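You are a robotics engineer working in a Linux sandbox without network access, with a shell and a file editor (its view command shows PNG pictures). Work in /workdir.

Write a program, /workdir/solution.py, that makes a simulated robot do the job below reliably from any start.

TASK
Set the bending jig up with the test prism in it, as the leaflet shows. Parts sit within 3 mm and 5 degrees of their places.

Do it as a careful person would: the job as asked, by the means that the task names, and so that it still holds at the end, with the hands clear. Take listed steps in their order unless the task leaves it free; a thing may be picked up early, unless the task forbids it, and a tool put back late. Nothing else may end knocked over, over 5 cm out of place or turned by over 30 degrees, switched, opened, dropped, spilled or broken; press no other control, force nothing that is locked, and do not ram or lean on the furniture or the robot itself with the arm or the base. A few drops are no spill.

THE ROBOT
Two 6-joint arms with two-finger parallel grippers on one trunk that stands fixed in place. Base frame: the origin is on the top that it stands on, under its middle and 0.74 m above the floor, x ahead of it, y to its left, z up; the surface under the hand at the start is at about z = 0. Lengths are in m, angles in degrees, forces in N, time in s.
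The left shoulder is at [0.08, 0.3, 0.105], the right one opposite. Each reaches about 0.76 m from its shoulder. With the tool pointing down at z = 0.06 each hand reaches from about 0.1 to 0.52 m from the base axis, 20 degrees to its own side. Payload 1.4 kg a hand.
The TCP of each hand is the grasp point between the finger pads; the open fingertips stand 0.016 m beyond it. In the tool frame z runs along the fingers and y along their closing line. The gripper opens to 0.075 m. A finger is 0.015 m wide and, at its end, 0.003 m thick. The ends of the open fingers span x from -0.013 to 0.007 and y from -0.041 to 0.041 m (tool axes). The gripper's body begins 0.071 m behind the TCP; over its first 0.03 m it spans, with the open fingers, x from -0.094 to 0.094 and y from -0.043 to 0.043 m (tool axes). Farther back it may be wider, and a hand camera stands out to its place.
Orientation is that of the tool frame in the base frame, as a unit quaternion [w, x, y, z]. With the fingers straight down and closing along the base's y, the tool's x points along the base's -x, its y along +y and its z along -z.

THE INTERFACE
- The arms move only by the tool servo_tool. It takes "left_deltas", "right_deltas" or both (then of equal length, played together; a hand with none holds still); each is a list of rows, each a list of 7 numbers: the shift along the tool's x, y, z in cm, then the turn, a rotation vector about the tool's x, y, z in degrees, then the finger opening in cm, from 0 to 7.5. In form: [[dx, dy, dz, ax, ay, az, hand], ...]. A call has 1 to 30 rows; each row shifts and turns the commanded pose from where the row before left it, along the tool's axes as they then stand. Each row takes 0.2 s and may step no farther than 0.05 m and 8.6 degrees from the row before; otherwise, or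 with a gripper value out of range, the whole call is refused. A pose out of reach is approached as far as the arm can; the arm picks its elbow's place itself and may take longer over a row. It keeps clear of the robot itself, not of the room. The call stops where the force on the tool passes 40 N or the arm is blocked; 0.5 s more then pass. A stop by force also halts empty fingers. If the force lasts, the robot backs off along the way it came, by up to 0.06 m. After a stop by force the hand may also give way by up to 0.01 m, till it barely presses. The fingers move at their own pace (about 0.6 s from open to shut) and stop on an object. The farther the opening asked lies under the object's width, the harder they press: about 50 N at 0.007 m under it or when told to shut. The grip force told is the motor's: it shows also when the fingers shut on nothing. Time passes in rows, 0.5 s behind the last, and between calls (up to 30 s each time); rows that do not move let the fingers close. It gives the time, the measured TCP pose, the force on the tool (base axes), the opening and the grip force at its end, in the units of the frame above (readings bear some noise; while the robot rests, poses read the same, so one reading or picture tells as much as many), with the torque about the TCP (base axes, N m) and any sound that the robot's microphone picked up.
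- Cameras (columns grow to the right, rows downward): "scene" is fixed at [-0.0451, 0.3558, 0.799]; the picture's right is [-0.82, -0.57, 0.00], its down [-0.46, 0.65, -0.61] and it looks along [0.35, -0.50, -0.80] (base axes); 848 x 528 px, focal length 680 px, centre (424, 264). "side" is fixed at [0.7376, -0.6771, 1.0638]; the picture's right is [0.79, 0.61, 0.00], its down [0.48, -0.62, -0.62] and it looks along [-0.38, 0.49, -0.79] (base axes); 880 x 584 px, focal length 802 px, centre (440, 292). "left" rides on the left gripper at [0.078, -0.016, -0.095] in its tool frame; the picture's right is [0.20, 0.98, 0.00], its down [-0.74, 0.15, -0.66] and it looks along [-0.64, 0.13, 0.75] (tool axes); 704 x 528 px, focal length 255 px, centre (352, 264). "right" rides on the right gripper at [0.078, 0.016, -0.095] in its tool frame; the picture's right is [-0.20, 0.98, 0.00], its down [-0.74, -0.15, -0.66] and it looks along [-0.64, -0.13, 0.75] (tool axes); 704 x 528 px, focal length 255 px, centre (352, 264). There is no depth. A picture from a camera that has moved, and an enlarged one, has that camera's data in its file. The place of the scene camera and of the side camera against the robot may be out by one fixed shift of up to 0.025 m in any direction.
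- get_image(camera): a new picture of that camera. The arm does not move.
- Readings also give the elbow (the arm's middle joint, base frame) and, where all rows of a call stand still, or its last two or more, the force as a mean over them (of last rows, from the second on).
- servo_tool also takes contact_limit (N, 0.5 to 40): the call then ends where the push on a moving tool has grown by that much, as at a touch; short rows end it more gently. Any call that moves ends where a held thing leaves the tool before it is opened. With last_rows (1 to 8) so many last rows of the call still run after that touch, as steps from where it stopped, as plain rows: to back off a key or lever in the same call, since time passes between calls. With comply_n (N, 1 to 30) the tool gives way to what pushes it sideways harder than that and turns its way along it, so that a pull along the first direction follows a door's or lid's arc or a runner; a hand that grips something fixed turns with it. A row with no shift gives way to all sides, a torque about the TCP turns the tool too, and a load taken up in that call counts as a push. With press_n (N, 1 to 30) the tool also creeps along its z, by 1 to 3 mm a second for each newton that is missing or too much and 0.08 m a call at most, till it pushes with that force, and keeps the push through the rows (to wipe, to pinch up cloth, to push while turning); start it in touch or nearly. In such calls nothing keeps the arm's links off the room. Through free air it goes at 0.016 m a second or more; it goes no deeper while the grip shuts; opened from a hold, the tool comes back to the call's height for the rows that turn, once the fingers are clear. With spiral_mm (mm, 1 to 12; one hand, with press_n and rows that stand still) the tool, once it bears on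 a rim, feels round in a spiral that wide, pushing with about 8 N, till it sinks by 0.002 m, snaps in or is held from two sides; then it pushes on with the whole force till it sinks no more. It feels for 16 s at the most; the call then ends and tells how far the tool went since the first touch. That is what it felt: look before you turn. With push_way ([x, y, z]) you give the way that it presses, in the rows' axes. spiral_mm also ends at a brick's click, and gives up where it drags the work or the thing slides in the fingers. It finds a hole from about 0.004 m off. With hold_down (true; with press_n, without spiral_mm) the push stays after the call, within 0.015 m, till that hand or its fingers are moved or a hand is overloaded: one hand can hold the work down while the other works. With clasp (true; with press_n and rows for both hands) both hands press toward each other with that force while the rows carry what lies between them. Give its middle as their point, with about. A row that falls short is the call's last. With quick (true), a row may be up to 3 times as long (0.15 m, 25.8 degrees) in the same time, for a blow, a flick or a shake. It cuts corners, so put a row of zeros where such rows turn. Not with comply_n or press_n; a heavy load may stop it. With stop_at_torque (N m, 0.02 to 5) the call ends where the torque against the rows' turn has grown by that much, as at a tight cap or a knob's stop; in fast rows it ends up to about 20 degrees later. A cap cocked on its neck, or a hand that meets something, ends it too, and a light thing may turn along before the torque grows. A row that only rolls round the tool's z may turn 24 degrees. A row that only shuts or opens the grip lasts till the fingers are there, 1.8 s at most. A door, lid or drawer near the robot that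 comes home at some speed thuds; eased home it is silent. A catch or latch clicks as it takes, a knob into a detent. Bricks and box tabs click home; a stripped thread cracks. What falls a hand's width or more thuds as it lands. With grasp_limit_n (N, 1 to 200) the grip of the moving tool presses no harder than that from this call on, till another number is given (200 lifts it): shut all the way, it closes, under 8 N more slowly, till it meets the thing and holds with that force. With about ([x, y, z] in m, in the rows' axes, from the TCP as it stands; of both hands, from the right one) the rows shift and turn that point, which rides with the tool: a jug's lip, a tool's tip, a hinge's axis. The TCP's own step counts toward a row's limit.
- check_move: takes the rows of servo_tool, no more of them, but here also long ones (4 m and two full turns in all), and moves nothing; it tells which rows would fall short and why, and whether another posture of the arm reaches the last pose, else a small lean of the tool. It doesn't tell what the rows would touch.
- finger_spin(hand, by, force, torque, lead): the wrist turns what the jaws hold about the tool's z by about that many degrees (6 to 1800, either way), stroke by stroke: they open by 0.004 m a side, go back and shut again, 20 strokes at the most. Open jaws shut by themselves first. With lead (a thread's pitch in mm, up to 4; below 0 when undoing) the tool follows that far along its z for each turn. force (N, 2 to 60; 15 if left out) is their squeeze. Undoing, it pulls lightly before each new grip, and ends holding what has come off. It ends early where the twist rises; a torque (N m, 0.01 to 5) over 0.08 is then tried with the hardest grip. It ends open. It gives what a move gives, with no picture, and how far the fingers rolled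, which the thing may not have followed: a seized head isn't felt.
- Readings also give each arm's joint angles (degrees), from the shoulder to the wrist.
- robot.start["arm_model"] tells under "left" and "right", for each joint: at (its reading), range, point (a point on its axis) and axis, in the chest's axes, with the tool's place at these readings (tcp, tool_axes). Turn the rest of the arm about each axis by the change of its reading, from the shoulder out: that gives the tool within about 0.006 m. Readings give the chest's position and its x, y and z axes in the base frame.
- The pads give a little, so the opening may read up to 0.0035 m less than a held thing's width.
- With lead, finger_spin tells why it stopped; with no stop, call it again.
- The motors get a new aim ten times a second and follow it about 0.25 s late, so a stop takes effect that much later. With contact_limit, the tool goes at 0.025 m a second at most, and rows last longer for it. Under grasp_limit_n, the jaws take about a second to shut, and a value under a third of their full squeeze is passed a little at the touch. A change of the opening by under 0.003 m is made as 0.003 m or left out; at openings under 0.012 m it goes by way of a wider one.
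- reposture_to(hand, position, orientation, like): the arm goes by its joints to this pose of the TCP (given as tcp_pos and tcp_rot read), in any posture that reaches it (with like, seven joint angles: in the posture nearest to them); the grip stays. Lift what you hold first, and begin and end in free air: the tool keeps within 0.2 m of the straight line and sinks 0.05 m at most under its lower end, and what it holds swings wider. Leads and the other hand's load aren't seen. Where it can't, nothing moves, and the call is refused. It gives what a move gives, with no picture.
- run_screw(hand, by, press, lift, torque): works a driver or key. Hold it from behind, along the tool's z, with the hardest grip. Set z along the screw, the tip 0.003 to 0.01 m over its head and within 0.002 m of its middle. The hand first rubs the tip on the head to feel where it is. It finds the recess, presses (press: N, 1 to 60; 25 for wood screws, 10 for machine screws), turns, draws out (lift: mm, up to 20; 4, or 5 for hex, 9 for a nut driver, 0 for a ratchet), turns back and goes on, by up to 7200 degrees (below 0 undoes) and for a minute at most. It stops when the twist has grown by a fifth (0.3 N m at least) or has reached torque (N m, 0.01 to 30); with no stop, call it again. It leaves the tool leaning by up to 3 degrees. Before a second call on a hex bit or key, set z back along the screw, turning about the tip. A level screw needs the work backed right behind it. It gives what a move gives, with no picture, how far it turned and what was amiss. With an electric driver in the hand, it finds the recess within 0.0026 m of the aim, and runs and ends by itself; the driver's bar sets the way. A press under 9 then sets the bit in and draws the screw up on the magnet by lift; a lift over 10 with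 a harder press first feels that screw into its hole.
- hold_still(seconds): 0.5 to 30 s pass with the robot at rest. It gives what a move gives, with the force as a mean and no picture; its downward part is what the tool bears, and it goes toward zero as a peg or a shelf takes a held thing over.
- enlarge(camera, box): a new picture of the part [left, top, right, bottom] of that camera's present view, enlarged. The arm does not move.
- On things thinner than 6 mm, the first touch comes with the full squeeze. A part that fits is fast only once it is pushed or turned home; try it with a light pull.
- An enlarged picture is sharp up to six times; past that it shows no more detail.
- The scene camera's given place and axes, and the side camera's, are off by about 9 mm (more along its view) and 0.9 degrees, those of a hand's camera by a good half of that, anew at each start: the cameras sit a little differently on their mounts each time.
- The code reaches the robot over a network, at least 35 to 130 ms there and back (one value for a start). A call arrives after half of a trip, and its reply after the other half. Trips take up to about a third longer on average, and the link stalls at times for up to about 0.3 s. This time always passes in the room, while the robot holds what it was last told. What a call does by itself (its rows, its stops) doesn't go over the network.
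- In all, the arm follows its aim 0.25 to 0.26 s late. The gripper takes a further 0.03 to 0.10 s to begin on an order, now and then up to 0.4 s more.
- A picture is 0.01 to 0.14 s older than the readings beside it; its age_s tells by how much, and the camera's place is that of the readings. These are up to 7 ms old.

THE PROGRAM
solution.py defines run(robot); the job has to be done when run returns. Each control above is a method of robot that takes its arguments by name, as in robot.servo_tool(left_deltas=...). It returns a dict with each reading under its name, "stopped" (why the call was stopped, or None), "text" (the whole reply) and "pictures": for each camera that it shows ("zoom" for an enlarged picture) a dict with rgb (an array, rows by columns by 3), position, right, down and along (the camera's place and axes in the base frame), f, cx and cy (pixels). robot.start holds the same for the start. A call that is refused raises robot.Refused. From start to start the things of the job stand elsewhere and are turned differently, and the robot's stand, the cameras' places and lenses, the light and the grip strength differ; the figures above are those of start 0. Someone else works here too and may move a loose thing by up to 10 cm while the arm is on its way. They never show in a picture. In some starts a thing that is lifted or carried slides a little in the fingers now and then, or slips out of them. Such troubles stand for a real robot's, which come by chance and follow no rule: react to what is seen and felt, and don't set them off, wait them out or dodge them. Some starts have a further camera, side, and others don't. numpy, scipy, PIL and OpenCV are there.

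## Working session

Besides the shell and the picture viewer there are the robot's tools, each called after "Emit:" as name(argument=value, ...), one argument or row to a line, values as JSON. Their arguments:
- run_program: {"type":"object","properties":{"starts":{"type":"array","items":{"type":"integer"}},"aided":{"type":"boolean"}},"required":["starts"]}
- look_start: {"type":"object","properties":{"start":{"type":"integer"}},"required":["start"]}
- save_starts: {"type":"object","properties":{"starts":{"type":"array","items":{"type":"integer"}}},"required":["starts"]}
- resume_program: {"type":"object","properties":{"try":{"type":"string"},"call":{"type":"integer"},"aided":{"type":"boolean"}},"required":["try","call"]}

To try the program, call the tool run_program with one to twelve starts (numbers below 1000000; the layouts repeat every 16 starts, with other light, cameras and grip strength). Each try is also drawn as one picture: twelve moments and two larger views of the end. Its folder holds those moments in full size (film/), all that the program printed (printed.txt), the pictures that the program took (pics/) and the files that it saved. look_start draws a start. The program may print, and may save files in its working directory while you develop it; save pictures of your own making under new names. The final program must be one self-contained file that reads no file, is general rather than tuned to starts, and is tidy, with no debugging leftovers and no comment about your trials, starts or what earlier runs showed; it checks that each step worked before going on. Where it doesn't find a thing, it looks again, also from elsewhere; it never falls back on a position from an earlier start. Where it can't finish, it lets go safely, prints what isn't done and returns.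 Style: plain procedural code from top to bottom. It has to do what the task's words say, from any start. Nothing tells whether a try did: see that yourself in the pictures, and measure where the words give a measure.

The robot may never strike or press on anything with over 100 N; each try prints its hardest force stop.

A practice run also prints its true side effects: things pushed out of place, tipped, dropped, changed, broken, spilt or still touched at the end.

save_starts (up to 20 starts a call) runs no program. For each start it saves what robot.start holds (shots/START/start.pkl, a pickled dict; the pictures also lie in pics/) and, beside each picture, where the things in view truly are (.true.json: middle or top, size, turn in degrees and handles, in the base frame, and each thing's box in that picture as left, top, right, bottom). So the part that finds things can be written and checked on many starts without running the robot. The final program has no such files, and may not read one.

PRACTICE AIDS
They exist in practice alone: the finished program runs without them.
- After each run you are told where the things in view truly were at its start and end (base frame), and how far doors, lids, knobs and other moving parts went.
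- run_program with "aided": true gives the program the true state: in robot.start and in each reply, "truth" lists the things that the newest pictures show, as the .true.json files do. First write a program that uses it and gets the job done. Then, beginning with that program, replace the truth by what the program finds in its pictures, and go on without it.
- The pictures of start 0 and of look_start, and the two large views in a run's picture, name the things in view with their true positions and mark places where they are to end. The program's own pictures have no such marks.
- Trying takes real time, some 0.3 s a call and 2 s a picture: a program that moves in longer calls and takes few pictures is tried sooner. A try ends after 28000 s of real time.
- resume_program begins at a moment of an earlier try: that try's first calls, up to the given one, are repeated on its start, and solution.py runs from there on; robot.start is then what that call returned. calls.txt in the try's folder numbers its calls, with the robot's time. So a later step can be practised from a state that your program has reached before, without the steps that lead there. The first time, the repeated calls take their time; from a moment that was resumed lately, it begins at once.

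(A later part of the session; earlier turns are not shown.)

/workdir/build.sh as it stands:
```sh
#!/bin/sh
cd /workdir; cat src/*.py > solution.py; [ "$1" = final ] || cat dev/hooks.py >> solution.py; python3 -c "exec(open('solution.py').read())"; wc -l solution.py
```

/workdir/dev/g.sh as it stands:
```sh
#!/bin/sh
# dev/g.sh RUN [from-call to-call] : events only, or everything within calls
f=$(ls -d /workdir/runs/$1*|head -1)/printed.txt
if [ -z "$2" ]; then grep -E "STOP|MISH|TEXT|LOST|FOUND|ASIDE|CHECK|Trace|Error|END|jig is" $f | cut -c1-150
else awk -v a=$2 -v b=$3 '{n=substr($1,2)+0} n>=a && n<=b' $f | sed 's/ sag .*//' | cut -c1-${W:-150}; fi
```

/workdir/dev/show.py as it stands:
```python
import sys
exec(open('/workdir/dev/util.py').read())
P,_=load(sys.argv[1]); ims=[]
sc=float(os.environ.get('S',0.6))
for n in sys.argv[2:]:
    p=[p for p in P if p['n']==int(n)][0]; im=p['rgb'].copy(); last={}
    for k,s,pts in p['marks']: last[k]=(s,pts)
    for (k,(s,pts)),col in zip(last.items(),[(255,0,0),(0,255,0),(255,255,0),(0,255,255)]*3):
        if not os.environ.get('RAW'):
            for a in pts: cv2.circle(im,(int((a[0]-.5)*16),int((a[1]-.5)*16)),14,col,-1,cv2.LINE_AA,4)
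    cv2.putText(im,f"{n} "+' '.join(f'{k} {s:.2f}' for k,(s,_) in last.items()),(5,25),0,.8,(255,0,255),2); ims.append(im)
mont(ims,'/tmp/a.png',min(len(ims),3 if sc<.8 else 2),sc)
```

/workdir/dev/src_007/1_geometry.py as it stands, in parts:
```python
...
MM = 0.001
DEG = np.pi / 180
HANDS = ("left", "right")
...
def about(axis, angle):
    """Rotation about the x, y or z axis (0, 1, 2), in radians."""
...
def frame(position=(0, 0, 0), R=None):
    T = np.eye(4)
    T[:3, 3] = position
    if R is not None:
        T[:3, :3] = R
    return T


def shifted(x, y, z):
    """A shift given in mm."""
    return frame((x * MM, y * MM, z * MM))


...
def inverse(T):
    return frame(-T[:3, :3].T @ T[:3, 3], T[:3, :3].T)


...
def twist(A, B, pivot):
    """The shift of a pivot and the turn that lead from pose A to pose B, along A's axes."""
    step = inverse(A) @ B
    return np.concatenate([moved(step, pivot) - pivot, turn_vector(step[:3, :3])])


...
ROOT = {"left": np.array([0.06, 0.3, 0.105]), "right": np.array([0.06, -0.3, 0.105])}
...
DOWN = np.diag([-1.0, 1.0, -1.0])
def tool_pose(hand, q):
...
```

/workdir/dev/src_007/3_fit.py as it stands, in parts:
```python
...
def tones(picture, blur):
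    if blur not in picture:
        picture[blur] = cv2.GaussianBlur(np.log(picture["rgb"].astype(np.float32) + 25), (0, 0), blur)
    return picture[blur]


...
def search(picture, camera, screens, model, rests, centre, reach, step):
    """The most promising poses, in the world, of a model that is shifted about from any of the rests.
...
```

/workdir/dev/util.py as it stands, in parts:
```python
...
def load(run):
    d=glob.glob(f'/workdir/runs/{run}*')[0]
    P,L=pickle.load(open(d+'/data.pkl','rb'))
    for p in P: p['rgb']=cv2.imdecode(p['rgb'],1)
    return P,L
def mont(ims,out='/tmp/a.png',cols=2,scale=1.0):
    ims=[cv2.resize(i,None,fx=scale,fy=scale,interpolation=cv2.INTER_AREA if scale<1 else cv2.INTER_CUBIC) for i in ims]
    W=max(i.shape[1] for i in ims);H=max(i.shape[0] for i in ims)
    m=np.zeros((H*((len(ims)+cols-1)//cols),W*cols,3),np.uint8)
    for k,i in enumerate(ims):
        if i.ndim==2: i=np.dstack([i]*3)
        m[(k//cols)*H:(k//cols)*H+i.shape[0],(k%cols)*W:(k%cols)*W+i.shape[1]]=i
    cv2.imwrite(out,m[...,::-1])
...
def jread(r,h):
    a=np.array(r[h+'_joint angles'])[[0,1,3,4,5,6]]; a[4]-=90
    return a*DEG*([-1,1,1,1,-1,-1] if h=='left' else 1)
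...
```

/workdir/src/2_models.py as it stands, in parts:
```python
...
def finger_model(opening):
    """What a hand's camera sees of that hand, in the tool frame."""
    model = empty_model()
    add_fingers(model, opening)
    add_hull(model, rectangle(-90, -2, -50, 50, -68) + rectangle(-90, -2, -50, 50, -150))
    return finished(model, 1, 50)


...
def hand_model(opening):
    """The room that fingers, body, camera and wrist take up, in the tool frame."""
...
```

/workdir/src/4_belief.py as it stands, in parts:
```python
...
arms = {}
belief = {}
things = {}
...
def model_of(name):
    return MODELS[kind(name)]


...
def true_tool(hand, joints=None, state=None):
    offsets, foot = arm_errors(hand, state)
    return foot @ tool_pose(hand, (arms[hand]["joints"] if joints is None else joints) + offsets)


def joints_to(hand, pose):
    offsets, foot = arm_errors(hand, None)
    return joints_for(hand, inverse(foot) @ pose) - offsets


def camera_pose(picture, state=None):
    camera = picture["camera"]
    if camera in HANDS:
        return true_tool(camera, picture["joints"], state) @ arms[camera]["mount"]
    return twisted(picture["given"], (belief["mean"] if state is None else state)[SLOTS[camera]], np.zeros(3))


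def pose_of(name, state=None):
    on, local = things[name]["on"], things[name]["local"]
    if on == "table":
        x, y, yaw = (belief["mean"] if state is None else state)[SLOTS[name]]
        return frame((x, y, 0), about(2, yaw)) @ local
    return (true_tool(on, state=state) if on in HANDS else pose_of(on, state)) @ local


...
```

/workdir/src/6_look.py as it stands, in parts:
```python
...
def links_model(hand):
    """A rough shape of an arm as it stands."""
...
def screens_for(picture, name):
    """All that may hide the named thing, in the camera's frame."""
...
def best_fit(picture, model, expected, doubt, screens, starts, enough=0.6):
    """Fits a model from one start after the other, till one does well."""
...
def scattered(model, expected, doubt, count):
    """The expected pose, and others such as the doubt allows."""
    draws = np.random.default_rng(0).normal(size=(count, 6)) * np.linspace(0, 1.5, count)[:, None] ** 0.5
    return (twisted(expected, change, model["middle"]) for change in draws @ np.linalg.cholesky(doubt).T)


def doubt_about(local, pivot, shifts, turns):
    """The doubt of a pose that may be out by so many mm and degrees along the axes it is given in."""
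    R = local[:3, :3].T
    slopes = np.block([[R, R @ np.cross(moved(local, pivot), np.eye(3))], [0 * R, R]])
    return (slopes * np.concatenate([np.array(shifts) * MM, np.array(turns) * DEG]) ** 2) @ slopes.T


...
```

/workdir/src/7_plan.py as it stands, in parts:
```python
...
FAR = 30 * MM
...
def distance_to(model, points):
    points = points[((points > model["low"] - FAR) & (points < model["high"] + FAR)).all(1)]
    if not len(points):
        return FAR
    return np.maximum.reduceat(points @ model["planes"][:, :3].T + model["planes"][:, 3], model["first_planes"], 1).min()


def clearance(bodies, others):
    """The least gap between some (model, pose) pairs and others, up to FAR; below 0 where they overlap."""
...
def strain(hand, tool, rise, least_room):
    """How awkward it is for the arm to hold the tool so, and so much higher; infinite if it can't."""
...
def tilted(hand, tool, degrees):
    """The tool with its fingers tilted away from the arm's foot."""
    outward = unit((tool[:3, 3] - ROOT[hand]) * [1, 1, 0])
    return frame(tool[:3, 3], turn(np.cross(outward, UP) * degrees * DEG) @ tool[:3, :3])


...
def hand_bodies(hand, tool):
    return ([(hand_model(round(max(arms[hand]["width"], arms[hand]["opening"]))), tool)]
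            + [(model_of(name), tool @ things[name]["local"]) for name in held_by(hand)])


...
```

```bash
cd /workdir && ./build.sh && python3 - <<'E'
import pickle,numpy as np,glob
np.set_printoptions(precision=2,suppress=True,linewidth=170)
L=pickle.load(open(sorted(glob.glob('runs/*/fric.pkl'))[-1],'rb'))
t0=0
for tag,t,d,text in L:
    print(f'{tag:8s} {t-t0:.1f}',*[' '.join(f'{x:5.2f}' for x in np.degrees(d[h][0]-d[h][1]))+' |' for h in('left','right')]); t0=t
print(L[3][3])
E
```

```text
1626 solution.py
go       13.4  0.32  0.65 -0.13 -0.80 -0.54 -0.33 | -0.25  1.09 -1.03 -0.22  0.09  0.14 |
std      2.7  0.26  0.68 -0.45  0.40  0.45  0.35 |  0.35  1.06 -0.75  0.35  0.46  0.19 |
std      2.5  0.39  0.80 -0.27  0.08  0.67  0.46 |  0.41  1.27 -2.20  0.87  0.40  0.23 |
std      2.5  0.40  0.87  0.23 -0.19  0.45  0.53 |  0.39  1.36 -1.13  0.62  0.66  0.40 |
std      2.5  0.28  1.13 -0.30  0.37  0.32  0.40 |  0.42  0.76  0.59 -0.55  0.54  0.39 |
std      2.4  0.42  0.99 -0.34  0.30  0.50  0.53 |  0.27  1.10 -1.07  0.44  0.35  0.02 |
std      2.5  0.31  0.72 -0.88  0.56  0.54  0.34 |  0.36  1.24 -1.37  0.50  0.48  0.29 |
std      2.4  0.33  0.95 -0.49  0.09  0.43  0.51 |  0.31  0.91 -0.12 -0.13  0.30  0.16 |
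std      2.5  0.35  0.90 -0.51  0.34  0.54  0.14 |  0.34  1.34 -1.64  0.77  0.51  0.48 |
big      2.5  0.46  0.98 -0.30  0.23  0.44  0.55 |  0.21  1.04 -0.78  0.15  0.40  0.06 |
big      2.5  0.20  0.88 -0.04 -0.10  0.28  0.32 |  0.48  0.85 -0.10 -0.18  0.44  0.47 |
big      2.4  0.29  0.96  0.08 -0.07  0.35  0.29 |  0.38  0.88  0.11 -0.28  0.67  0.58 |
big      2.6  0.42  0.93  0.18 -0.34  0.51  0.50 |  0.46  1.55 -0.58  0.29  0.59  0.36 |
big      2.5  0.48  1.05 -0.48  0.19  0.43  0.25 |  0.30 -0.20  1.46 -1.01  0.65  0.22 |
big      2.5  0.34  0.92  0.46 -0.46  0.52  0.18 |  0.57  1.23 -1.42  0.65  0.56  0.48 |
big      2.4  0.09  1.07 -0.19 -0.15  0.22  0.32 |  0.32  0.33  0.93 -0.59  0.55  0.66 |
big      2.6  0.18  1.23 -0.67 -0.00  0.39  0.27 |  0.31  1.18 -1.26  0.32  0.43  0.33 |
bigslow  3.4  0.19  1.43 -0.48  0.20  0.27  0.37 |  0.33  1.08 -1.27  0.63  0.55  0.26 |
bigslow  3.7  0.36  1.13 -0.63  0.20  0.34  0.60 |  0.30  1.05 -1.38  0.64  0.45  0.28 |
bigslow  3.4  0.33  0.78 -0.00 -0.32  0.37  0.40 |  0.26  0.59  0.58 -0.60  0.59  0.17 |
bigslow  3.5  0.22  1.05  0.16 -0.44  0.22  0.38 |  0.24  0.56  0.44 -0.39  0.54  0.31 |
bigslow  3.6  0.17  1.40 -0.63  0.02  0.06  0.36 |  0.21  0.59 -0.99  0.59  0.65  0.38 |
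bigslow  3.4  0.53  1.14 -0.50 -0.04  0.56  0.65 |  0.27  1.19 -0.66  0.18  0.68  0.26 |
bigslow  3.6  0.32  1.06  0.01 -0.35  0.42  0.41 |  0.24  0.62 -0.29  0.07  0.63  0.38 |
bigslow  3.4  0.50  0.84  0.45 -0.62  0.50  0.67 |  0.35  0.75 -0.55  0.24  0.80  0.28 |
fast     1.9  0.41  0.92  0.22 -0.65  0.41  0.57 |  0.25  1.00 -0.03 -0.31  0.61  0.36 |
fast     1.9  0.52  1.27 -0.12 -0.42  0.38  0.73 |  0.53  0.93  0.48 -0.48  0.82  0.56 |
fast     1.9  0.58  1.10  0.42 -0.35  0.51  0.57 |  0.52  0.81 -0.80  0.60  0.65  0.56 |
fast     1.9  0.48  0.99  0.65 -0.86  0.32  0.52 |  0.24  0.52  0.08 -0.11  0.31  0.29 |
fast     1.8  0.43  1.21 -0.47 -0.41  0.35  0.63 |  0.48  0.75  0.47 -0.27  0.50  0.46 |
fast     1.9  0.64  1.36  0.78 -0.85  0.50  0.60 |  0.38  0.78 -0.86  0.33  0.46  0.45 |
fast     1.9  0.42  1.06  0.63 -0.78  0.22  0.46 |  0.30  1.32 -0.87  0.37  0.54  0.34 |
fast     1.8  0.33  1.41 -0.84  0.30  0.34  0.51 |  0.24  0.55 -0.08 -0.16  0.27  0.22 |
elbow    1.0  0.37  1.19 -0.90  0.20  0.39  0.29 |  0.25  0.65  0.04 -0.14  0.35  0.28 |
elbow    0.9  0.31  1.26 -0.75  0.27  0.31  0.30 |  0.20  0.76 -0.47  0.17  0.25  0.19 |
elbow    1.0  0.23  1.17 -0.44  0.03  0.27  0.40 |  0.20  0.77 -0.44  0.26  0.29  0.18 |
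elbow    0.8  0.26  1.21 -0.25  0.09  0.40  0.42 |  0.25  0.63  0.17 -0.46  0.37  0.26 |
elbow    0.9  0.19  0.98  0.02 -0.24  0.15  0.38 |  0.16  0.78 -0.10 -0.04  0.28  0.18 |
elbow    0.8  0.19  1.07 -0.15  0.02  0.16  0.38 |  0.16  0.60 -0.58  0.27  0.27  0.29 |
elbow    0.9  0.21  0.98  0.02  0.01  0.29  0.41 |  0.14  0.82 -0.94  0.71  0.27  0.23 |
elbow    0.8  0.18  0.72  0.34 -0.18  0.23  0.40 |  0.17  0.76 -0.58  0.44  0.30  0.24 |
elbow    0.9  0.17  0.90 -0.13  0.18  0.23  0.42 |  0.18  0.77 -0.32  0.46  0.28  0.20 |
elbow    0.8  0.23  0.82  0.20 -0.24  0.24  0.39 |  0.17  0.59  0.31  0.04  0.36  0.21 |
elbow    0.9  0.31  0.80  0.56 -0.36  0.28  0.46 |  0.17  0.58  0.03  0.09  0.36  0.27 |
elbow    0.9  0.19  0.63  0.86 -0.62  0.26  0.45 |  0.15  0.69 -0.93  0.62  0.31  0.17 |
elbow    0.8  0.30  0.75  0.63 -0.36  0.25  0.39 |  0.14  0.66 -0.58  0.18  0.29  0.19 |
elbow    1.1  0.31  0.63  0.34 -0.31  0.26  0.39 |  0.14  0.73 -0.53  0.41  0.29  0.20 |
elbow    0.8  0.15  0.65  0.18 -0.49  0.13  0.40 |  0.16  0.72 -0.76  0.35  0.27  0.16 |
elbow    0.9  0.17  0.61 -0.04 -0.25  0.20  0.42 |  0.19  0.48  0.01  0.00  0.34  0.20 |
elbow    1.0  0.24  0.46  0.16 -0.66  0.16  0.46 |  0.33  0.18  0.34 -0.04  0.29  0.22 |
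elbow    0.8  0.26  0.57  0.04 -0.61  0.26  0.41 |  0.15  0.20 -0.07  0.07  0.20  0.22 |
elbow    0.8  0.21  0.54 -0.07 -0.61  0.24  0.41 |  0.11  0.10  0.78 -0.30  0.18  0.16 |
elbow    0.9  0.20  0.52  0.00 -0.51  0.24  0.43 |  0.23  0.00  0.77 -0.42  0.26  0.27 |
elbow    0.8  0.27  0.47 -0.09 -0.52  0.26  0.43 |  0.26  0.12 -0.19  0.35  0.24  0.29 |
elbow    0.9  0.22  0.39  0.15 -0.47  0.22  0.37 |  0.15 -0.05  0.14 -0.06  0.17  0.19 |
elbow    0.8  0.26  0.40 -0.19 -0.46  0.24  0.41 |  0.13  0.07 -0.58  0.51  0.16  0.22 |
elbow    0.9  0.23  0.44 -0.43 -0.48  0.23  0.40 |  0.10 -0.06 -0.30  0.06  0.15  0.20 |
elbow    0.8  0.25  0.41 -0.66 -0.49  0.25  0.38 |  0.08 -0.10 -0.52  0.02  0.14  0.18 |
elbow    0.9  0.19  0.47 -0.13 -0.47  0.25  0.35 |  0.08  0.09 -0.77  0.38  0.16  0.27 |
elbow    1.0  0.15  0.26  0.40 -0.89  0.19  0.31 |  0.07 -0.08 -0.07 -0.11  0.14  0.19 |
elbow    1.0  0.33  0.32 -0.18 -0.24  0.21  0.38 |  0.11  0.00 -0.48  0.02  0.16  0.28 |
shoulder 1.0  0.24  0.64 -0.22 -0.18  0.22  0.38 |  0.09  0.12 -0.30  0.07  0.21  0.16 |
shoulder 0.8  0.19  0.90 -0.15 -0.24  0.19  0.33 |  0.12  0.54 -0.86  0.55  0.23  0.28 |
shoulder 0.9  0.23  0.75  0.41 -0.63  0.21  0.35 |  0.12  0.88 -0.97  0.36  0.26  0.25 |
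shoulder 0.8  0.23  0.83  0.29 -0.47  0.21  0.34 |  0.13  1.29 -1.70  0.92  0.26  0.26 |
shoulder 0.9  0.21  1.17  0.22 -0.25  0.20  0.33 |  0.13  1.36 -1.31  0.55  0.23  0.26 |
shoulder 0.8  0.28  0.90  0.20 -0.28  0.23  0.38 |  0.10  0.19  0.79 -0.56  0.17  0.25 |
shoulder 0.9  0.18  1.20  0.02 -0.20  0.22  0.34 |  0.10  0.57  0.66 -0.42  0.18  0.20 |
shoulder 0.9  0.20  0.74  0.10 -0.40  0.21  0.30 |  0.07  0.58 -0.27 -0.12  0.17  0.22 |
shoulder 0.8  0.21  1.10  0.03 -0.34  0.15  0.32 |  0.07  1.09 -1.08  0.63  0.17  0.22 |
shoulder 0.8  0.21  1.28 -0.36 -0.09  0.18  0.32 |  0.04  1.41 -1.42  0.81  0.06  0.21 |
shoulder 0.9  0.17  0.88 -0.14 -0.32  0.19  0.34 |  0.11  0.88 -0.95  0.40  0.16  0.21 |
shoulder 0.9  0.20  0.63 -0.28 -0.17  0.22  0.37 |  0.08  0.72 -1.18  0.64  0.16  0.19 |
shoulder 0.9  0.27  0.42 -0.61  0.16  0.25  0.42 |  0.08  0.52 -0.45  0.13  0.21  0.19 |
shoulder 0.9  0.17  0.16 -0.54 -0.01  0.19  0.38 |  0.03  0.20 -0.25  0.18  0.08  0.13 |
shoulder 0.8  0.24 -0.17 -0.47 -0.09  0.24  0.35 |  0.08 -0.07 -0.33  0.24  0.18  0.27 |
shoulder 0.9  0.25 -0.28 -0.83  0.29  0.24  0.39 |  0.06 -0.43 -0.21  0.17  0.17  0.25 |
shoulder 0.8  0.37 -0.69 -0.43 -0.25  0.27  0.45 |  0.04 -0.53 -0.33  0.34  0.05  0.25 |
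shoulder 0.9  0.26 -0.72 -0.50 -0.21  0.24  0.40 |  0.22 -0.92 -0.06  0.01  0.25  0.25 |
shoulder 0.9  0.34 -0.94 -0.35 -0.37  0.25  0.38 |  0.22 -0.59 -0.66  0.37  0.20  0.29 |
shoulder 1.0  0.22 -1.11  0.29 -0.80  0.23  0.35 |  0.07 -0.84 -0.29  0.06  0.20  0.24 |
t: 21.1
left_tcp_pos: [0.4688, 0.687, 0.0994]
left_tcp_rot: [0.285, -0.583, 0.737, 0.192]
left_contact_force: [1.0, -0.6, 1.7]
left_ft_torque: [-0.05, 0.09, 0.08]
left_gripper_width: 0.0751
left_finger_force: 0.1
left_joint angles: [-39.7, 44.0, 0.0, 55.1, 45.5, 110.3, 30.4]
left_elbow: [0.217, 0.43, 0.2949]
right_tcp_pos: [0.4599, -0.6459, 0.1068]
right_tcp_rot: [0.207, 0.417, 0.88, -0.095]
right_contact_force: [2.7, -3.3, 2.8]
right_ft_torque: [0.09, 0.04, 0.07]
right_gripper_width: 0.0751
right_finger_force: 0.0
right_joint angles: [-40.3, 48.6, 0.0, 40.8, 64.6, 94.4, 9.5]
right_elbow: [0.226, -0.441, 0.2802]
left joints allow a turn about the tool's z of: [150.0, -90.0]
right joints allow a turn about the tool's z of: [110.0, -130.0]
chest position: [0.0, -0.0, 0.105]
chest axes: [[1.0, 0.0, 0.0], [0.0, 1.0, 0.0], [0.0, 0.0, 1.0]]
```

```bash
cd /workdir && cat > /tmp/f.py <<'E'
exec(open('dev/util.py').read())
import re
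L=pickle.load(open(sorted(glob.glob('runs/*/fric.pkl'))[-1],'rb'))
for h in HANDS:
  for tg in('std','big','bigslow','fast'):
    E=[];J=[]
    for tag,t,d,text in L:
        if tag!=tg: continue
        c,m,F=d[h]; e=(tool_pose(h,m)[:3,3]-tool_pose(h,c)[:3,3])@about(2,c[0])/MM; E.append(e)
        a=eval(re.search(h+r'_joint angles: (.*)',text).group(1)); J.append((c-jread({h+'_joint angles':a},h))/DEG)
    print(h,tg,np.mean(E,0),np.std(E,0),'| joints',np.mean(J,0),np.std(J,0))
for tag,t,d,text in L[33:]:
    h='right'; c,m,F=d[h]; a=eval(re.search(h+r'_joint angles: (.*)',text).group(1)); print(tag,(c/DEG)[1:4],a, (tool_pose(h,m)[:3,3]-tool_pose(h,jread({h+'_joint angles':a},h))[:3,3])/MM)
E
python3 /tmp/f.py | head -44
```

```text
left std [-0.01 -2.22  6.71] [0.57 0.5  2.26] | joints [ 0.33  0.88 -0.35  0.22  0.48  0.4 ] [0.05 0.14 0.29 0.24 0.11 0.13]
left big [-0.39 -2.1   8.8 ] [0.76 1.13 1.14] | joints [ 0.32  1.   -0.14 -0.07  0.4   0.34] [0.12 0.1  0.32 0.18 0.12 0.14]
left bigslow [-0.87 -2.52  9.06] [0.38 0.94 1.36] | joints [ 0.31  1.09 -0.16 -0.16  0.33  0.47] [0.13 0.22 0.38 0.29 0.15 0.12]
left fast [-0.79 -3.95 11.32] [0.93 0.79 2.55] | joints [ 0.47  1.2   0.08 -0.48  0.38  0.57] [0.1  0.16 0.48 0.32 0.08 0.08]
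right std [-1.47 -2.15  5.2 ] [0.81 0.37 2.48] | joints [ 0.37  1.14 -1.01  0.38  0.46  0.26] [0.05 0.24 0.92 0.51 0.09 0.13]
right big [-1.01 -2.23  6.36] [0.91 1.06 2.2 ] | joints [ 0.39  0.92 -0.33 -0.01  0.54  0.4 ] [0.1  0.55 1.03 0.55 0.1  0.16]
right bigslow [-0.87 -0.97  4.51] [0.4  0.45 2.34] | joints [ 0.28  0.84 -0.56  0.19  0.62  0.29] [0.06 0.27 0.74 0.46 0.09 0.07]
right fast [-0.67 -2.2   6.25] [0.57 0.88 2.63] | joints [ 0.38  0.89 -0.36  0.08  0.52  0.39] [0.12 0.22 0.59 0.38 0.17 0.12]
elbow [49.96 40.02 64.82] [-40.2, 49.2, 0.0, 40.3, 64.8, 95.0, 9.6] [ 0.09 -0.31  0.52]
elbow [49.96 40.32 64.82] [-40.2, 49.2, 0.0, 40.8, 64.6, 95.0, 9.6] [-0.08  0.14 -0.  ]
elbow [49.96 40.62 64.82] [-40.2, 49.2, 0.0, 41.0, 64.6, 95.0, 9.6] [ 0.09  0.14 -0.13]
elbow [49.96 40.92 64.82] [-40.2, 49.4, 0.0, 40.7, 65.3, 94.9, 9.6] [-0.29 -0.25  0.4 ]
elbow [49.96 41.22 64.82] [-40.2, 49.3, 0.0, 41.1, 65.0, 95.0, 9.6] [0.3  0.47 0.03]
elbow [49.96 41.52 64.82] [-40.1, 49.3, 0.0, 42.2, 64.5, 95.0, 9.5] [-0.17 -0.38 -0.03]
elbow [49.96 41.82 64.82] [-40.1, 49.2, 0.0, 42.6, 64.2, 95.0, 9.6] [-0.31 -0.15 -0.19]
elbow [49.96 42.12 64.82] [-40.1, 49.3, 0.0, 42.6, 64.4, 95.0, 9.6] [-0.46 -0.19  0.39]
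elbow [49.96 42.42 64.82] [-40.2, 49.3, 0.0, 42.6, 64.4, 95.0, 9.6] [0.04 0.4  0.29]
elbow [49.96 42.72 64.82] [-40.2, 49.3, 0.0, 42.6, 64.7, 94.9, 9.6] [0.4  0.08 0.3 ]
elbow [49.96 43.02 64.82] [-40.1, 49.3, 0.0, 43.3, 64.5, 94.9, 9.6] [-0.38 -0.46  0.69]
elbow [49.96 43.32 64.82] [-40.2, 49.2, 0.0, 44.4, 64.1, 94.9, 9.6] [0.33 0.25 0.12]
elbow [49.96 43.62 64.82] [-40.1, 49.3, 0.0, 44.3, 64.6, 95.0, 9.6] [-0.01 -0.27  0.49]
elbow [49.96 43.92 64.82] [-40.1, 49.2, 0.0, 44.5, 64.4, 95.0, 9.6] [-0.06 -0.24 -0.01]
elbow [49.96 43.62 64.82] [-40.2, 49.3, 0.0, 44.3, 64.5, 95.0, 9.6] [0.27 0.49 0.11]
elbow [49.96 43.32 64.82] [-40.2, 49.4, 0.0, 43.6, 64.6, 94.9, 9.6] [0.12 0.1  0.63]
elbow [49.96 43.02 64.82] [-40.3, 49.6, 0.0, 43.0, 64.7, 95.0, 9.6] [ 0.15 -0.32 -0.08]
elbow [49.96 42.72 64.82] [-40.2, 49.7, 0.0, 42.9, 64.7, 95.0, 9.6] [ 0.33  0.19 -0.03]
elbow [49.96 42.42 64.82] [-40.1, 50.0, 0.0, 41.4, 65.2, 95.1, 9.6] [-0.26  0.27  0.08]
elbow [49.96 42.12 64.82] [-40.2, 49.9, 0.0, 41.4, 65.2, 95.0, 9.6] [-0.17 -0.14 -0.29]
elbow [49.96 41.82 64.82] [-40.2, 49.9, 0.0, 41.8, 64.6, 95.0, 9.5] [-0.43 -0.32 -0.47]
elbow [49.96 41.52 64.82] [-40.2, 49.9, 0.0, 41.6, 64.8, 95.1, 9.6] [0.64 0.23 0.16]
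elbow [49.96 41.22 64.82] [-40.1, 49.9, 0.0, 41.8, 64.3, 95.1, 9.6] [-0.15 -0.14  0.12]
elbow [49.96 40.92 64.82] [-40.1, 50.0, 0.0, 41.3, 64.7, 95.1, 9.6] [0.01 0.01 0.26]
elbow [49.96 40.62 64.82] [-40.1, 50.0, 0.0, 41.3, 64.7, 95.1, 9.6] [0.21 0.11 0.26]
elbow [49.96 40.32 64.82] [-40.1, 49.9, 0.0, 41.1, 64.4, 95.1, 9.5] [0.12 0.28 0.29]
elbow [49.96 40.02 64.82] [-40.1, 50.0, 0.0, 40.3, 64.8, 95.1, 9.6] [0.32 0.17 0.62]
elbow [49.96 39.72 64.82] [-40.1, 49.9, 0.0, 40.2, 64.8, 95.1, 9.5] [ 0.03  0.03 -0.5 ]
shoulder [50.26 39.72 64.82] [-40.1, 50.0, 0.0, 40.4, 64.5, 95.0, 9.6] [ 0.12 -0.05  0.55]
shoulder [50.56 39.72 64.82] [-40.1, 49.9, 0.0, 40.8, 64.1, 95.1, 9.5] [ 0.05  0.08 -0.04]
shoulder [50.86 39.72 64.82] [-40.1, 49.9, 0.0, 40.8, 64.4, 95.0, 9.6] [-0.05 -0.18 -0.2 ]
shoulder [51.16 39.72 64.82] [-40.1, 49.9, 0.0, 41.4, 63.9, 95.0, 9.6] [-0.19 -0.17  0.18]
shoulder [51.46 39.72 64.82] [-40.1, 50.0, 0.0, 41.3, 64.1, 95.0, 9.6] [-0.08 -0.31  0.45]
shoulder [51.76 39.72 64.82] [-40.1, 51.5, 0.0, 39.1, 65.3, 95.1, 9.6] [ 0.17 -0.04  0.2 ]
shoulder [52.06 39.72 64.82] [-40.1, 51.4, 0.0, 39.2, 65.2, 95.1, 9.6] [ 0.27 -0.06 -0.06]
shoulder [52.36 39.72 64.82] [-40.0, 51.7, 0.0, 40.2, 64.8, 95.1, 9.6] [-0.29 -0.41  0.3 ]
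```

```bash
cd /workdir && dev/g.sh 009_start4 7 56 | grep -v "swing"; S=0.6 python3 dev/show.py 009_start4 56 60 61 7 8 18
```

```text
[8 18s]   cand #3 scene leaflet [(0.21, [593, -54, 0]), (0.18, [567, -9, 0]), (0.17, [550, -54, 0])]
[8 18s]   cand #4 side leaflet [(0.66, [711, 18, 0]), (0.33, [702, -9, 0]), (0.32, [684, 36, 0])]
[9 18s]   cand #5 side leaflet [(0.64, [711, 18, 0]), (0.32, [686, 35, 0]), (0.2, [686, 1, 0])]
[9 18s]   fit #5 side f802 leaflet s=0.76 sh=1.00 chi=3 [ 19.7  15.5 -28.4] [-0.3  0.7 -1.8]
[9 18s]   cand #3 scene base [(0.77, [526, 100, 0]), (0.23, [526, 125, 0]), (0.22, [521, 120, 0])]
[9 18s]   fit #3 scene f596 base s=0.77 sh=1.00 chi=2 [  4.8  17.6 -18.7] [ 0.   0.1 -1.8]
[9 18s]   fit #3 scene f596 base s=0.77 sh=1.00 chi=0 [ 0.   0.  -0.1] [0. 0. 0.]
[9 18s]   fit #4 side f802 base s=0.26 sh=1.00 chi=0 [-3.2 -0.6  0.2] [-0.  -0.   0.1]
[9 18s]   cand #4 side base [(0.79, [489, 98, 0])]
[9 18s]   fit #4 side f802 base s=0.78 sh=1.00 chi=3 [-10.3  19.1  -2.9] [0.1 0.1 0.2]
[9 18s]   cand #3 scene board [(0.75, [353, -285, 0]), (0.52, [353, -290, 0]), (0.34, [333, -285, 0])]
[9 18s]   fit #3 scene f596 board s=0.75 sh=1.00 chi=0 [1.7 1.9 0.1] [-0.1  0.   3.8]
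[9 18s]   cand #3 scene crosshead [(0.78, [324, -56, 0]), (0.42, [340, -56, 0]), (0.37, [324, -52, 0])]
[9 18s]   fit #3 scene f596 crosshead s=0.78 sh=1.00 chi=0 [ 1.8  1.9 -0.3] [-0.  -0.1  2.3]
[9 18s]   cand #3 scene prism [(0.78, [348, 120, 20]), (0.3, [328, 120, 20]), (0.26, [328, 124, 20])]
[9 18s]   fit #3 scene f596 prism s=0.76 sh=1.00 chi=0 [ 1.4  2.  -0.2] [-0.  -0.  -0.4]
[9 18s]   cand #3 scene pad [(0.88, [313, 275, 0]), (0.33, [102, 207, 0]), (0.31, [117, -382, 0])]
[10 18s]   cand #6 scene pad [(0.8, [311, 277, 0])]
[10 18s]   fit #6 scene f2518 pad s=0.81 sh=1.00 chi=0 [-0.3 -1.1 -0. ] [-0.   0.   4.2]
[13 46s]   fit #7 left f255 base s=0.27 sh=0.99 chi=1 [-2.7 -3.7 -1.4] [0.6 1.7 1.5]
[13 46s]   cand #7 left base [(0.31, [537, 61, 0]), (0.27, [542, 31, 0])]
[13 46s]   fit #7 left f255 base s=0.41 sh=1.00 chi=10 [-34.9 -23.2   6.7] [ 1.   5.  -0.9]
[14 46s]   cand #8 left base [(0.3, [550, 67, 0]), (0.29, [550, 48, 0]), (0.27, [536, 57, 0])]
[16 53s]   cand #9 left base [(0.23, [481, 14, 0]), (0.22, [476, 14, 0]), (0.19, [500, 87, 0])]
[19 63s]   cand #10 scene base [(0.77, [501, 100, 0]), (0.26, [506, 115, 0]), (0.23, [501, 120, 0])]
[19 63s]   fit #10 scene f596 base s=0.77 sh=1.00 chi=0 [ 0.7 -0.6  0.1] [ 0.  -0.  -1.5]
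[19 63s] FOUND base table [502. 101.   0.] z [0. 0. 1.]
[21 72s]   fit #11 left f255 base s=0.28 sh=0.96 chi=1 [2.3 7.  5.5] [-1.1 -1.1 -0.1]
[21 72s]   cand #11 left base [(0.29, [557, 81, 0])]
[21 72s]   fit #11 left f255 base s=0.34 sh=0.99 chi=9 [-13.9 -35.2  17.4] [-4.  -2.8 -3. ]
[22 72s]   cand #12 left base [(0.28, [541, 101, 0]), (0.28, [555, 91, 0])]
[25 81s]   cand #13 left base [(0.21, [481, 10, 0]), (0.2, [500, 82, 0]), (0.18, [471, 14, 0])]
[28 91s]   cand #14 scene base [(0.77, [501, 100, 0]), (0.27, [506, 115, 0]), (0.23, [501, 120, 0])]
[28 91s]   fit #14 scene f596 base s=0.77 sh=1.00 chi=0 [ 0.7 -0.6  0. ] [ 0.   0.  -1.5]
[28 91s] FOUND base table [502. 101.   0.] z [0. 0. 1.]
[31 102s]   fit #15 right f255 base s=0.39 sh=1.00 chi=1 [ 5.  -1.8 -5.1] [-0.   1.1  1.1]
[31 102s]   cand #15 right base [(0.65, [487, 96, 0]), (0.29, [492, 111, 0])]
[31 102s]   fit #15 right f255 base s=0.65 sh=1.00 chi=3 [ 2.   7.5 -3.5] [ 1.9 -0.8 -2.4]
[33 109s]   fit #16 right f255 base s=0.62 sh=1.00 chi=2 [-1.5 -2.2 -0.1] [ 0.1  0.1 -0.5]
[33 109s]   cand #16 right base [(0.62, [498, 102, 0])]
[33 109s]   fit #16 right f255 base s=0.62 sh=1.00 chi=2 [-1.5 -2.2 -0.1] [ 0.1  0.1 -0.5]
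[33 109s] PLAN roller 1 ('right', 2.86, [-2, -10, 138, 24, -5, -7], [44, 55, 52, 33, 4, 55], [3.0, 0.0, 10.0])
[36 118s]   fit #17 right f385 board s=0.73 sh=0.72 chi=2 [ 2.5  0.3 -2.7] [-0.4 -0.6  0.5]
[36 118s]   cand #17 right board [(0.75, [349, -284, 0])]
[36 118s]   fit #17 right f385 board s=0.73 sh=0.72 chi=2 [ 2.5  0.3 -2.7] [-0.4 -0.6  0.5]
[36 118s]   fit #17 right f385 roller s=0.80 sh=1.00 chi=0 [0.  0.2 0.2] [-0.  -0.1 -0. ]
[38 122s]   shift r z=33 err [-0.6  0.9  1.1] 0.3 F [ 0. -1.  2.] w=24.3
[39 122s]   fit #18 right f346 board s=0.72 sh=0.75 chi=0 [0.  0.2 0.1] [ 0.  0. -0.]
[39 122s]   fit #18 right f346 roller s=0.74 sh=0.98 chi=0 [-0.1  0.   0.4] [-0.2 -0.1  0. ]
[40 123s]   shift r z=32 err [-0.9  0.7  1. ] 0.5 F [-0. -1.  3.] w=24.3
[41 125s]   fingers right 0 8.399999999999999 57.5
[42 127s]   shift r z=64 err [-0.5  0.5 -2.2] 0.4 F [ 0. -1. -4.] w=8.4
[42 127s] PLAN roller 1 ('right', 2.29, [44, 55, 53, 32, 4, 55], [3.0, 0.0, 10.0])
[45 135s]   fit #19 right f387 base s=0.72 sh=0.72 chi=6 [2.  2.7 4.6] [-0.4 -0.5  0.3]
[45 135s]   fit #19 right f387 roller s=0.82 sh=0.69 chi=0 [ 1.3  0.2 -0.6] [0.  0.2 0.1]
[45 135s]   SEAT roller 1 [-4.7 -3.5 29.8] [0.2 0.5 0.5]
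[50 145s]   fit #20 right f386 base s=0.74 sh=0.69 chi=2 [ 0.3  1.1 -0.1] [-0.1 -0.2 -0.1]
[50 145s]   fit #20 right f386 roller s=0.81 sh=0.70 chi=0 [ 0.   0.  -0.1] [-0.   0.2  0. ]
[50 145s]   SEAT roller 1 [-0.3 -0.4 23.4] [0.1 0.  0.1]
[51 148s]   shift r z=50 err [-0.1  0.9  8.2] 0.1 F [5. 4. 6.] w=8.4
[52 150s]   shift r z=35 err [-0.8  0.3 14.5] 0.0 F [5. 4. 9.] w=8.4
[53 150s]   fit #21 right f348 base s=0.73 sh=0.62 chi=1 [-0.3 -0.2 -0.3] [-0.  -0.2  0. ]
[53 150s]   fit #21 right f348 roller s=0.95 sh=0.20 chi=0 [ 0.   0.1 -0. ] [ 0.1 -0.4  0. ]
[53 150s]   SEAT roller 1 [0.6 0.3 4.3] [-0.3 -0.1 -0.1]
[54 150s]   fit #22 right f349 base s=0.73 sh=0.61 chi=0 [-0.1  0.   0. ] [-0.  -0.1  0. ]
[54 150s]   fit #22 right f349 roller s=0.96 sh=0.20 chi=0 [-0.1  0.  -0.2] [0.1 0.1 0. ]
[54 150s]   SEAT roller 1 [0.6 0.5 4.4] [-0.2 -0.  -0.1]
[54 150s] MISHAP the roller 1 does not go home
[55 152s]   shift r z=76 err [0.2 0.7 3.3] 0.2 F [-10. -10.  -5.] w=8.4
[55 152s] PLAN roller 1 ('right', 1.69, [44, 54, 54, 32, 4, 55], [5.0, 0.0, 11.0])
```

View /tmp/a.png

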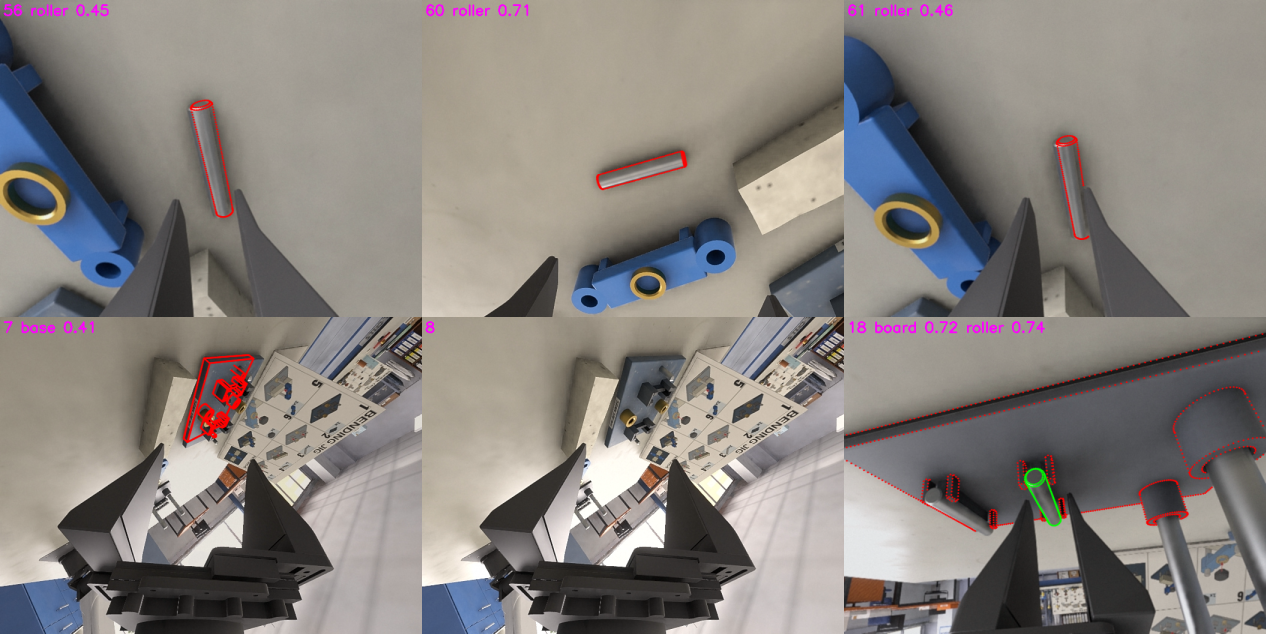

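```bash
cd /workdir && cat >> dev/util.py <<'E'
def restore(p):
    st=p['state']; things.clear(); things.update({n:dict(t) for n,t in st['things'].items()}); belief.update({k:v.copy() for k,v in st['belief'].items()}); arms.update({h:dict(a) for h,a in st['arms'].items()})
    if p['camera'] in HANDS: p['fingers']=finger_model(round(arms[p['camera']]['width']))
    else: p['arms']=[b for h in HANDS for b in((links_model(h),np.eye(4)),(hand_model(75),true_tool(h)))]
    return p
def pic(P,n): return restore([p for p in P if p['n']==n][0])
E
cat > /tmp/v.py <<'E'
exec(open('dev/util.py').read())
P,_=load('009_start4'); p=pic(P,7)
print(arms['left']['joints']/DEG, true_tool('left')[:3,3], {n:(pose_of(n)[:3,3]/MM).round() for n in things})
point=pose_of('base')[:3,3]; hand='left'; roll=-35
for tilt, spin in product(range(10, 56, 15), (0, 30)):
    pan = np.arctan2(*(point - ROOT[hand])[1::-1])
    tool = tilted(hand, frame(point, about(2, pan + (roll + spin) * DEG) @ DOWN), tilt)
    tool = tool @ frame((0, 0, (0.175 - point[2]) / tool[2, 2]))
    print(tilt,spin,joints_to(hand,tool)/DEG,strain(hand,tool,0,3*DEG),[(n,round(clearance(hand_bodies(hand,tool),[(model_of(n),pose_of(n))])/MM)) for n in ('leaflet','base')])
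E
python3 /tmp/v.py
```

```text
[-44.27 -52.08 141.32  37.56 -16.    53.26] [0.27 0.2  0.18] {'leaflet': array([744.,  -4.,   0.]), 'base': array([502., 101.,   0.]), 'board': array([ 354., -287.,    0.]), 'crosshead': array([323., -54.,   0.]), 'prism': array([347., 122.,  20.]), 'pad': array([311., 276.,   0.]), 'roller 1': array([ 358., -306.,   21.]), 'roller 2': array([ 367., -361.,   21.]), 'column 1': array([ 379., -222.,   63.]), 'column 2': array([ 310., -234.,   63.])}
10 0 [-27.4   53.86  13.76 102.4   -0.54  31.91] inf [('leaflet', 20), ('base', 30)]
10 30 [-24.74  54.18  13.76 102.06  -0.08   4.54] inf [('leaflet', 20), ('base', 30)]
25 0 [-28.22  14.85  77.97  62.23  -1.67  31.42] 0.4202421156096371 [('leaflet', 20), ('base', 30)]
25 30 [-24.86  16.48  75.11  63.41  -0.25   4.47] 0.3912232712200386 [('leaflet', 20), ('base', 30)]
40 0 [-29.84 -12.89 112.1   40.92  -3.58  30.73] 1.0283233755029277 [('leaflet', 20), ('base', 30)]
40 30 [-25.1  -11.79 110.13  41.66  -0.53   4.36] 1.000571363560045 [('leaflet', 20), ('base', 30)]
55 0 [-36.21 -49.68 138.    37.27  -9.76  28.09] 1.9142887483430824 [('leaflet', 30), ('base', 30)]
55 30 [-26.04 -48.9  136.5   37.42  -1.45   3.98] 1.891100783761768 [('leaflet', 30), ('base', 30)]
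```

```bash
cd /workdir && python3 - <<'E'
s=open('src/7_plan.py').read()
s=s.replace('''    points = points[((points > model["low"] - FAR) & (points < model["high"] + FAR)).all(1)]
    if not len(points):
        return FAR
''','''    points = points[((points > model["low"] - FAR) & (points < model["high"] + FAR)).all(1)]
    if not len(points):
        return np.inf
''')
open('src/7_plan.py','w').write(s)
E
cat > /tmp/v.py <<'E'
exec(open('dev/util.py').read())
P,_=load('009_start4'); ims=[]
for n in (56,61):
    p=pic(P,n); pts=p['marks'][-1][2]; c=pts.mean(0).astype(int); im=p['rgb'][c[1]-130:c[1]+130,c[0]-70:c[0]+70]; ims.append(im)
    im=p['rgb'].copy()
    for a in pts: im[int(a[1]),int(a[0])]=(255,0,0)
    ims.append(im[c[1]-130:c[1]+130,c[0]-70:c[0]+70])
    print(p['rgb'][c[1],c[0]-30:c[0]+30,1]); t=tones(p,0.8); print(np.linalg.norm(t[50:90,300:400]-t[51:91,300:400],axis=2).mean())
mont(ims,cols=4,scale=2.2)
E
python3 /tmp/v.py
```

```text
[108 106 105 104 102 101  96  91  89  92  96  98 104 109 119 131 139 140 138 131 125 120 120 120 121 122 124 125 125 118 111 104 100  98  97  97  97  97  96  88  78  73
  74  77  79  79  84  86  89  91  93  95  98  99  99 103 102 105 108 109]
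0.0039063063
[106 104 101  98  98  96  94  91  90  90  90  85  85  85  89  96  99 109 124 132 140 136 128 122 118 115 115 117 117 120 120 117 110 102  97  95  94  93  92  91  88  81
  75  74  78  78  79  82  86  87  88  89  93  94  95  97  99 101 103 105]
0.003747753
```

View /tmp/a.png

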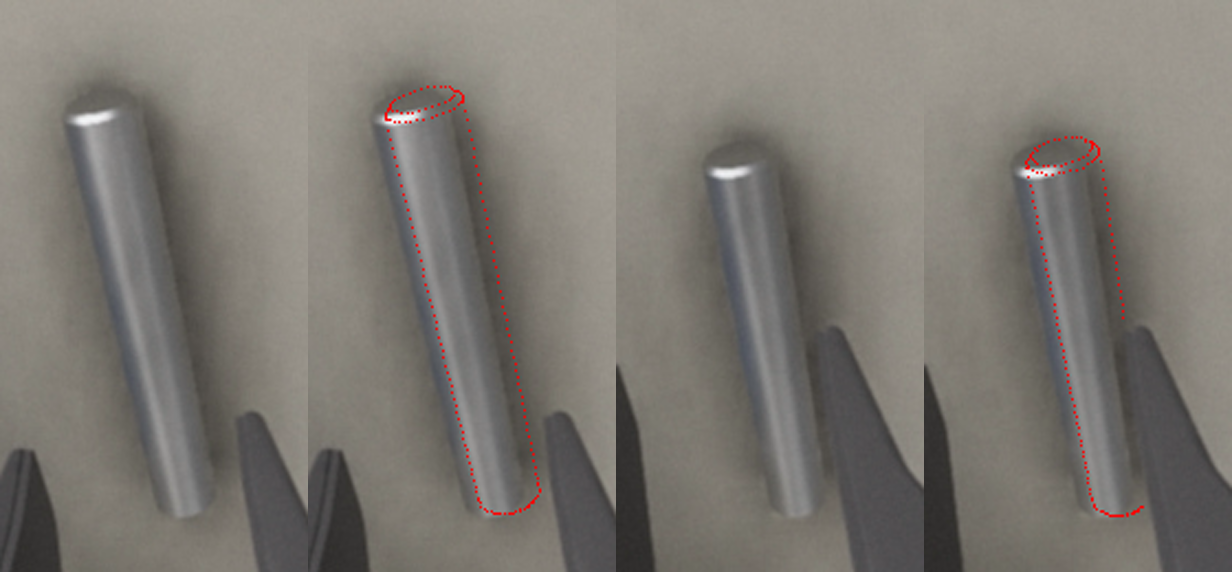

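```bash
cd /workdir && cat > /tmp/v.py <<'E'
exec(open('dev/util.py').read())
import sys
def mk(g):
    def tones(picture, blur):
        if blur not in picture:
            t=np.log(picture["rgb"].astype(np.float32) + 25); l=t.mean(2,keepdims=True)
            picture[blur] = cv2.GaussianBlur(l+g*(t-l), (0, 0), blur)
        return picture[blur]
    return tones
def trial(p,name):
    model=model_of(name); ex=inverse(camera_pose(p))@pose_of(name); sc=screens_for(p,name)
    d=doubt_about(frame(R=pose_of(name)[:3,:3]),np.zeros(3),(4,4,1.5),(1,1,2))
    r=best_fit(p,model,ex,d,sc,scattered(model,ex,d,12),0.99)
    # false: shifted sideways
    f=[]
    for dx in((25,0),(0,25),(-18,-18)):
        ex2=inverse(camera_pose(p))@shifted(*dx,0)@pose_of(name); f.append(best_fit(p,model,ex2,d,sc,scattered(model,ex2,d,4),0.99)['score'])
    return r['score'],np.linalg.norm(twist(ex,r['pose'],model['middle'])[:3])/MM,max(f),r['pose'][:3,3]/MM
for run,items in (('009_start4',[(56,'roller 1'),(61,'roller 1'),(18,'roller 1'),(18,'board'),(19,'base'),(19,'roller 1')]),('009_start3',[(72,'pad'),(74,'pad'),(74,'base'),(76,'pad')]),('009_start0',[(46,'column 2'),(48,'crosshead'),(46,'base')])):
    P,_=load(run)
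    for n,name in items:
        out=f'{run} {n} {name:9s}'; ref=None
        for g in(1,2,3,4.5):
            tones=mk(g); p=pic(P,n)
            for k in(0.8,1.3,2.2): p.pop(k,None)
            s,d,f,pos=trial(p,name); ref=pos if ref is None else ref; out+=f' | {s:.2f} f{f:.2f} d{np.linalg.norm(pos-ref):.1f}'
        print(out)
E
python3 /tmp/v.py
```

```text
009_start4 56 roller 1  | 0.45 f0.24 d0.0 | 0.61 f0.23 d2.3 | 0.64 f0.24 d2.3 | 0.68 f0.26 d2.2
009_start4 61 roller 1  | 0.26 f0.46 d0.0 | 0.29 f0.47 d0.0 | 0.32 f0.48 d0.2 | 0.36 f0.49 d1.2
009_start4 18 roller 1  | 0.74 f0.29 d0.0 | 0.74 f0.29 d0.1 | 0.75 f0.31 d0.0 | 0.76 f0.33 d0.2
009_start4 18 board     | 0.72 f0.38 d0.0 | 0.72 f0.39 d0.0 | 0.73 f0.40 d0.0 | 0.74 f0.42 d0.0
009_start4 19 base      | 0.72 f0.23 d0.0 | 0.73 f0.25 d0.0 | 0.74 f0.27 d0.0 | 0.74 f0.29 d0.1
009_start4 19 roller 1  | 0.83 f0.37 d0.0 | 0.83 f0.36 d0.0 | 0.83 f0.37 d0.0 | 0.84 f0.38 d0.0
009_start3 72 pad       | 0.78 f0.77 d0.0 | 0.79 f0.77 d0.0 | 0.79 f0.78 d0.0 | 0.81 f0.80 d0.0
009_start3 74 pad       | 0.86 f0.46 d0.0 | 0.86 f0.47 d0.0 | 0.87 f0.47 d0.1 | 0.88 f0.47 d0.2
009_start3 74 base      | 0.82 f0.21 d0.0 | 0.84 f0.22 d0.1 | 0.85 f0.22 d0.1 | 0.85 f0.24 d0.2
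009_start3 76 pad       | 0.74 f0.30 d0.0 | 0.78 f0.32 d0.0 | 0.80 f0.33 d0.1 | 0.83 f0.38 d0.1
009_start0 46 column 2  | 0.82 f0.37 d0.0 | 0.85 f0.39 d0.0 | 0.86 f0.40 d0.0 | 0.88 f0.40 d0.0
009_start0 48 crosshead | 0.87 f0.58 d0.0 | 0.90 f0.61 d0.0 | 0.89 f0.62 d0.2 | 0.91 f0.63 d0.8
009_start0 46 base      | 0.76 f0.33 d0.0 | 0.79 f0.36 d0.1 | 0.82 f0.38 d0.1 | 0.82 f0.36 d0.2
```

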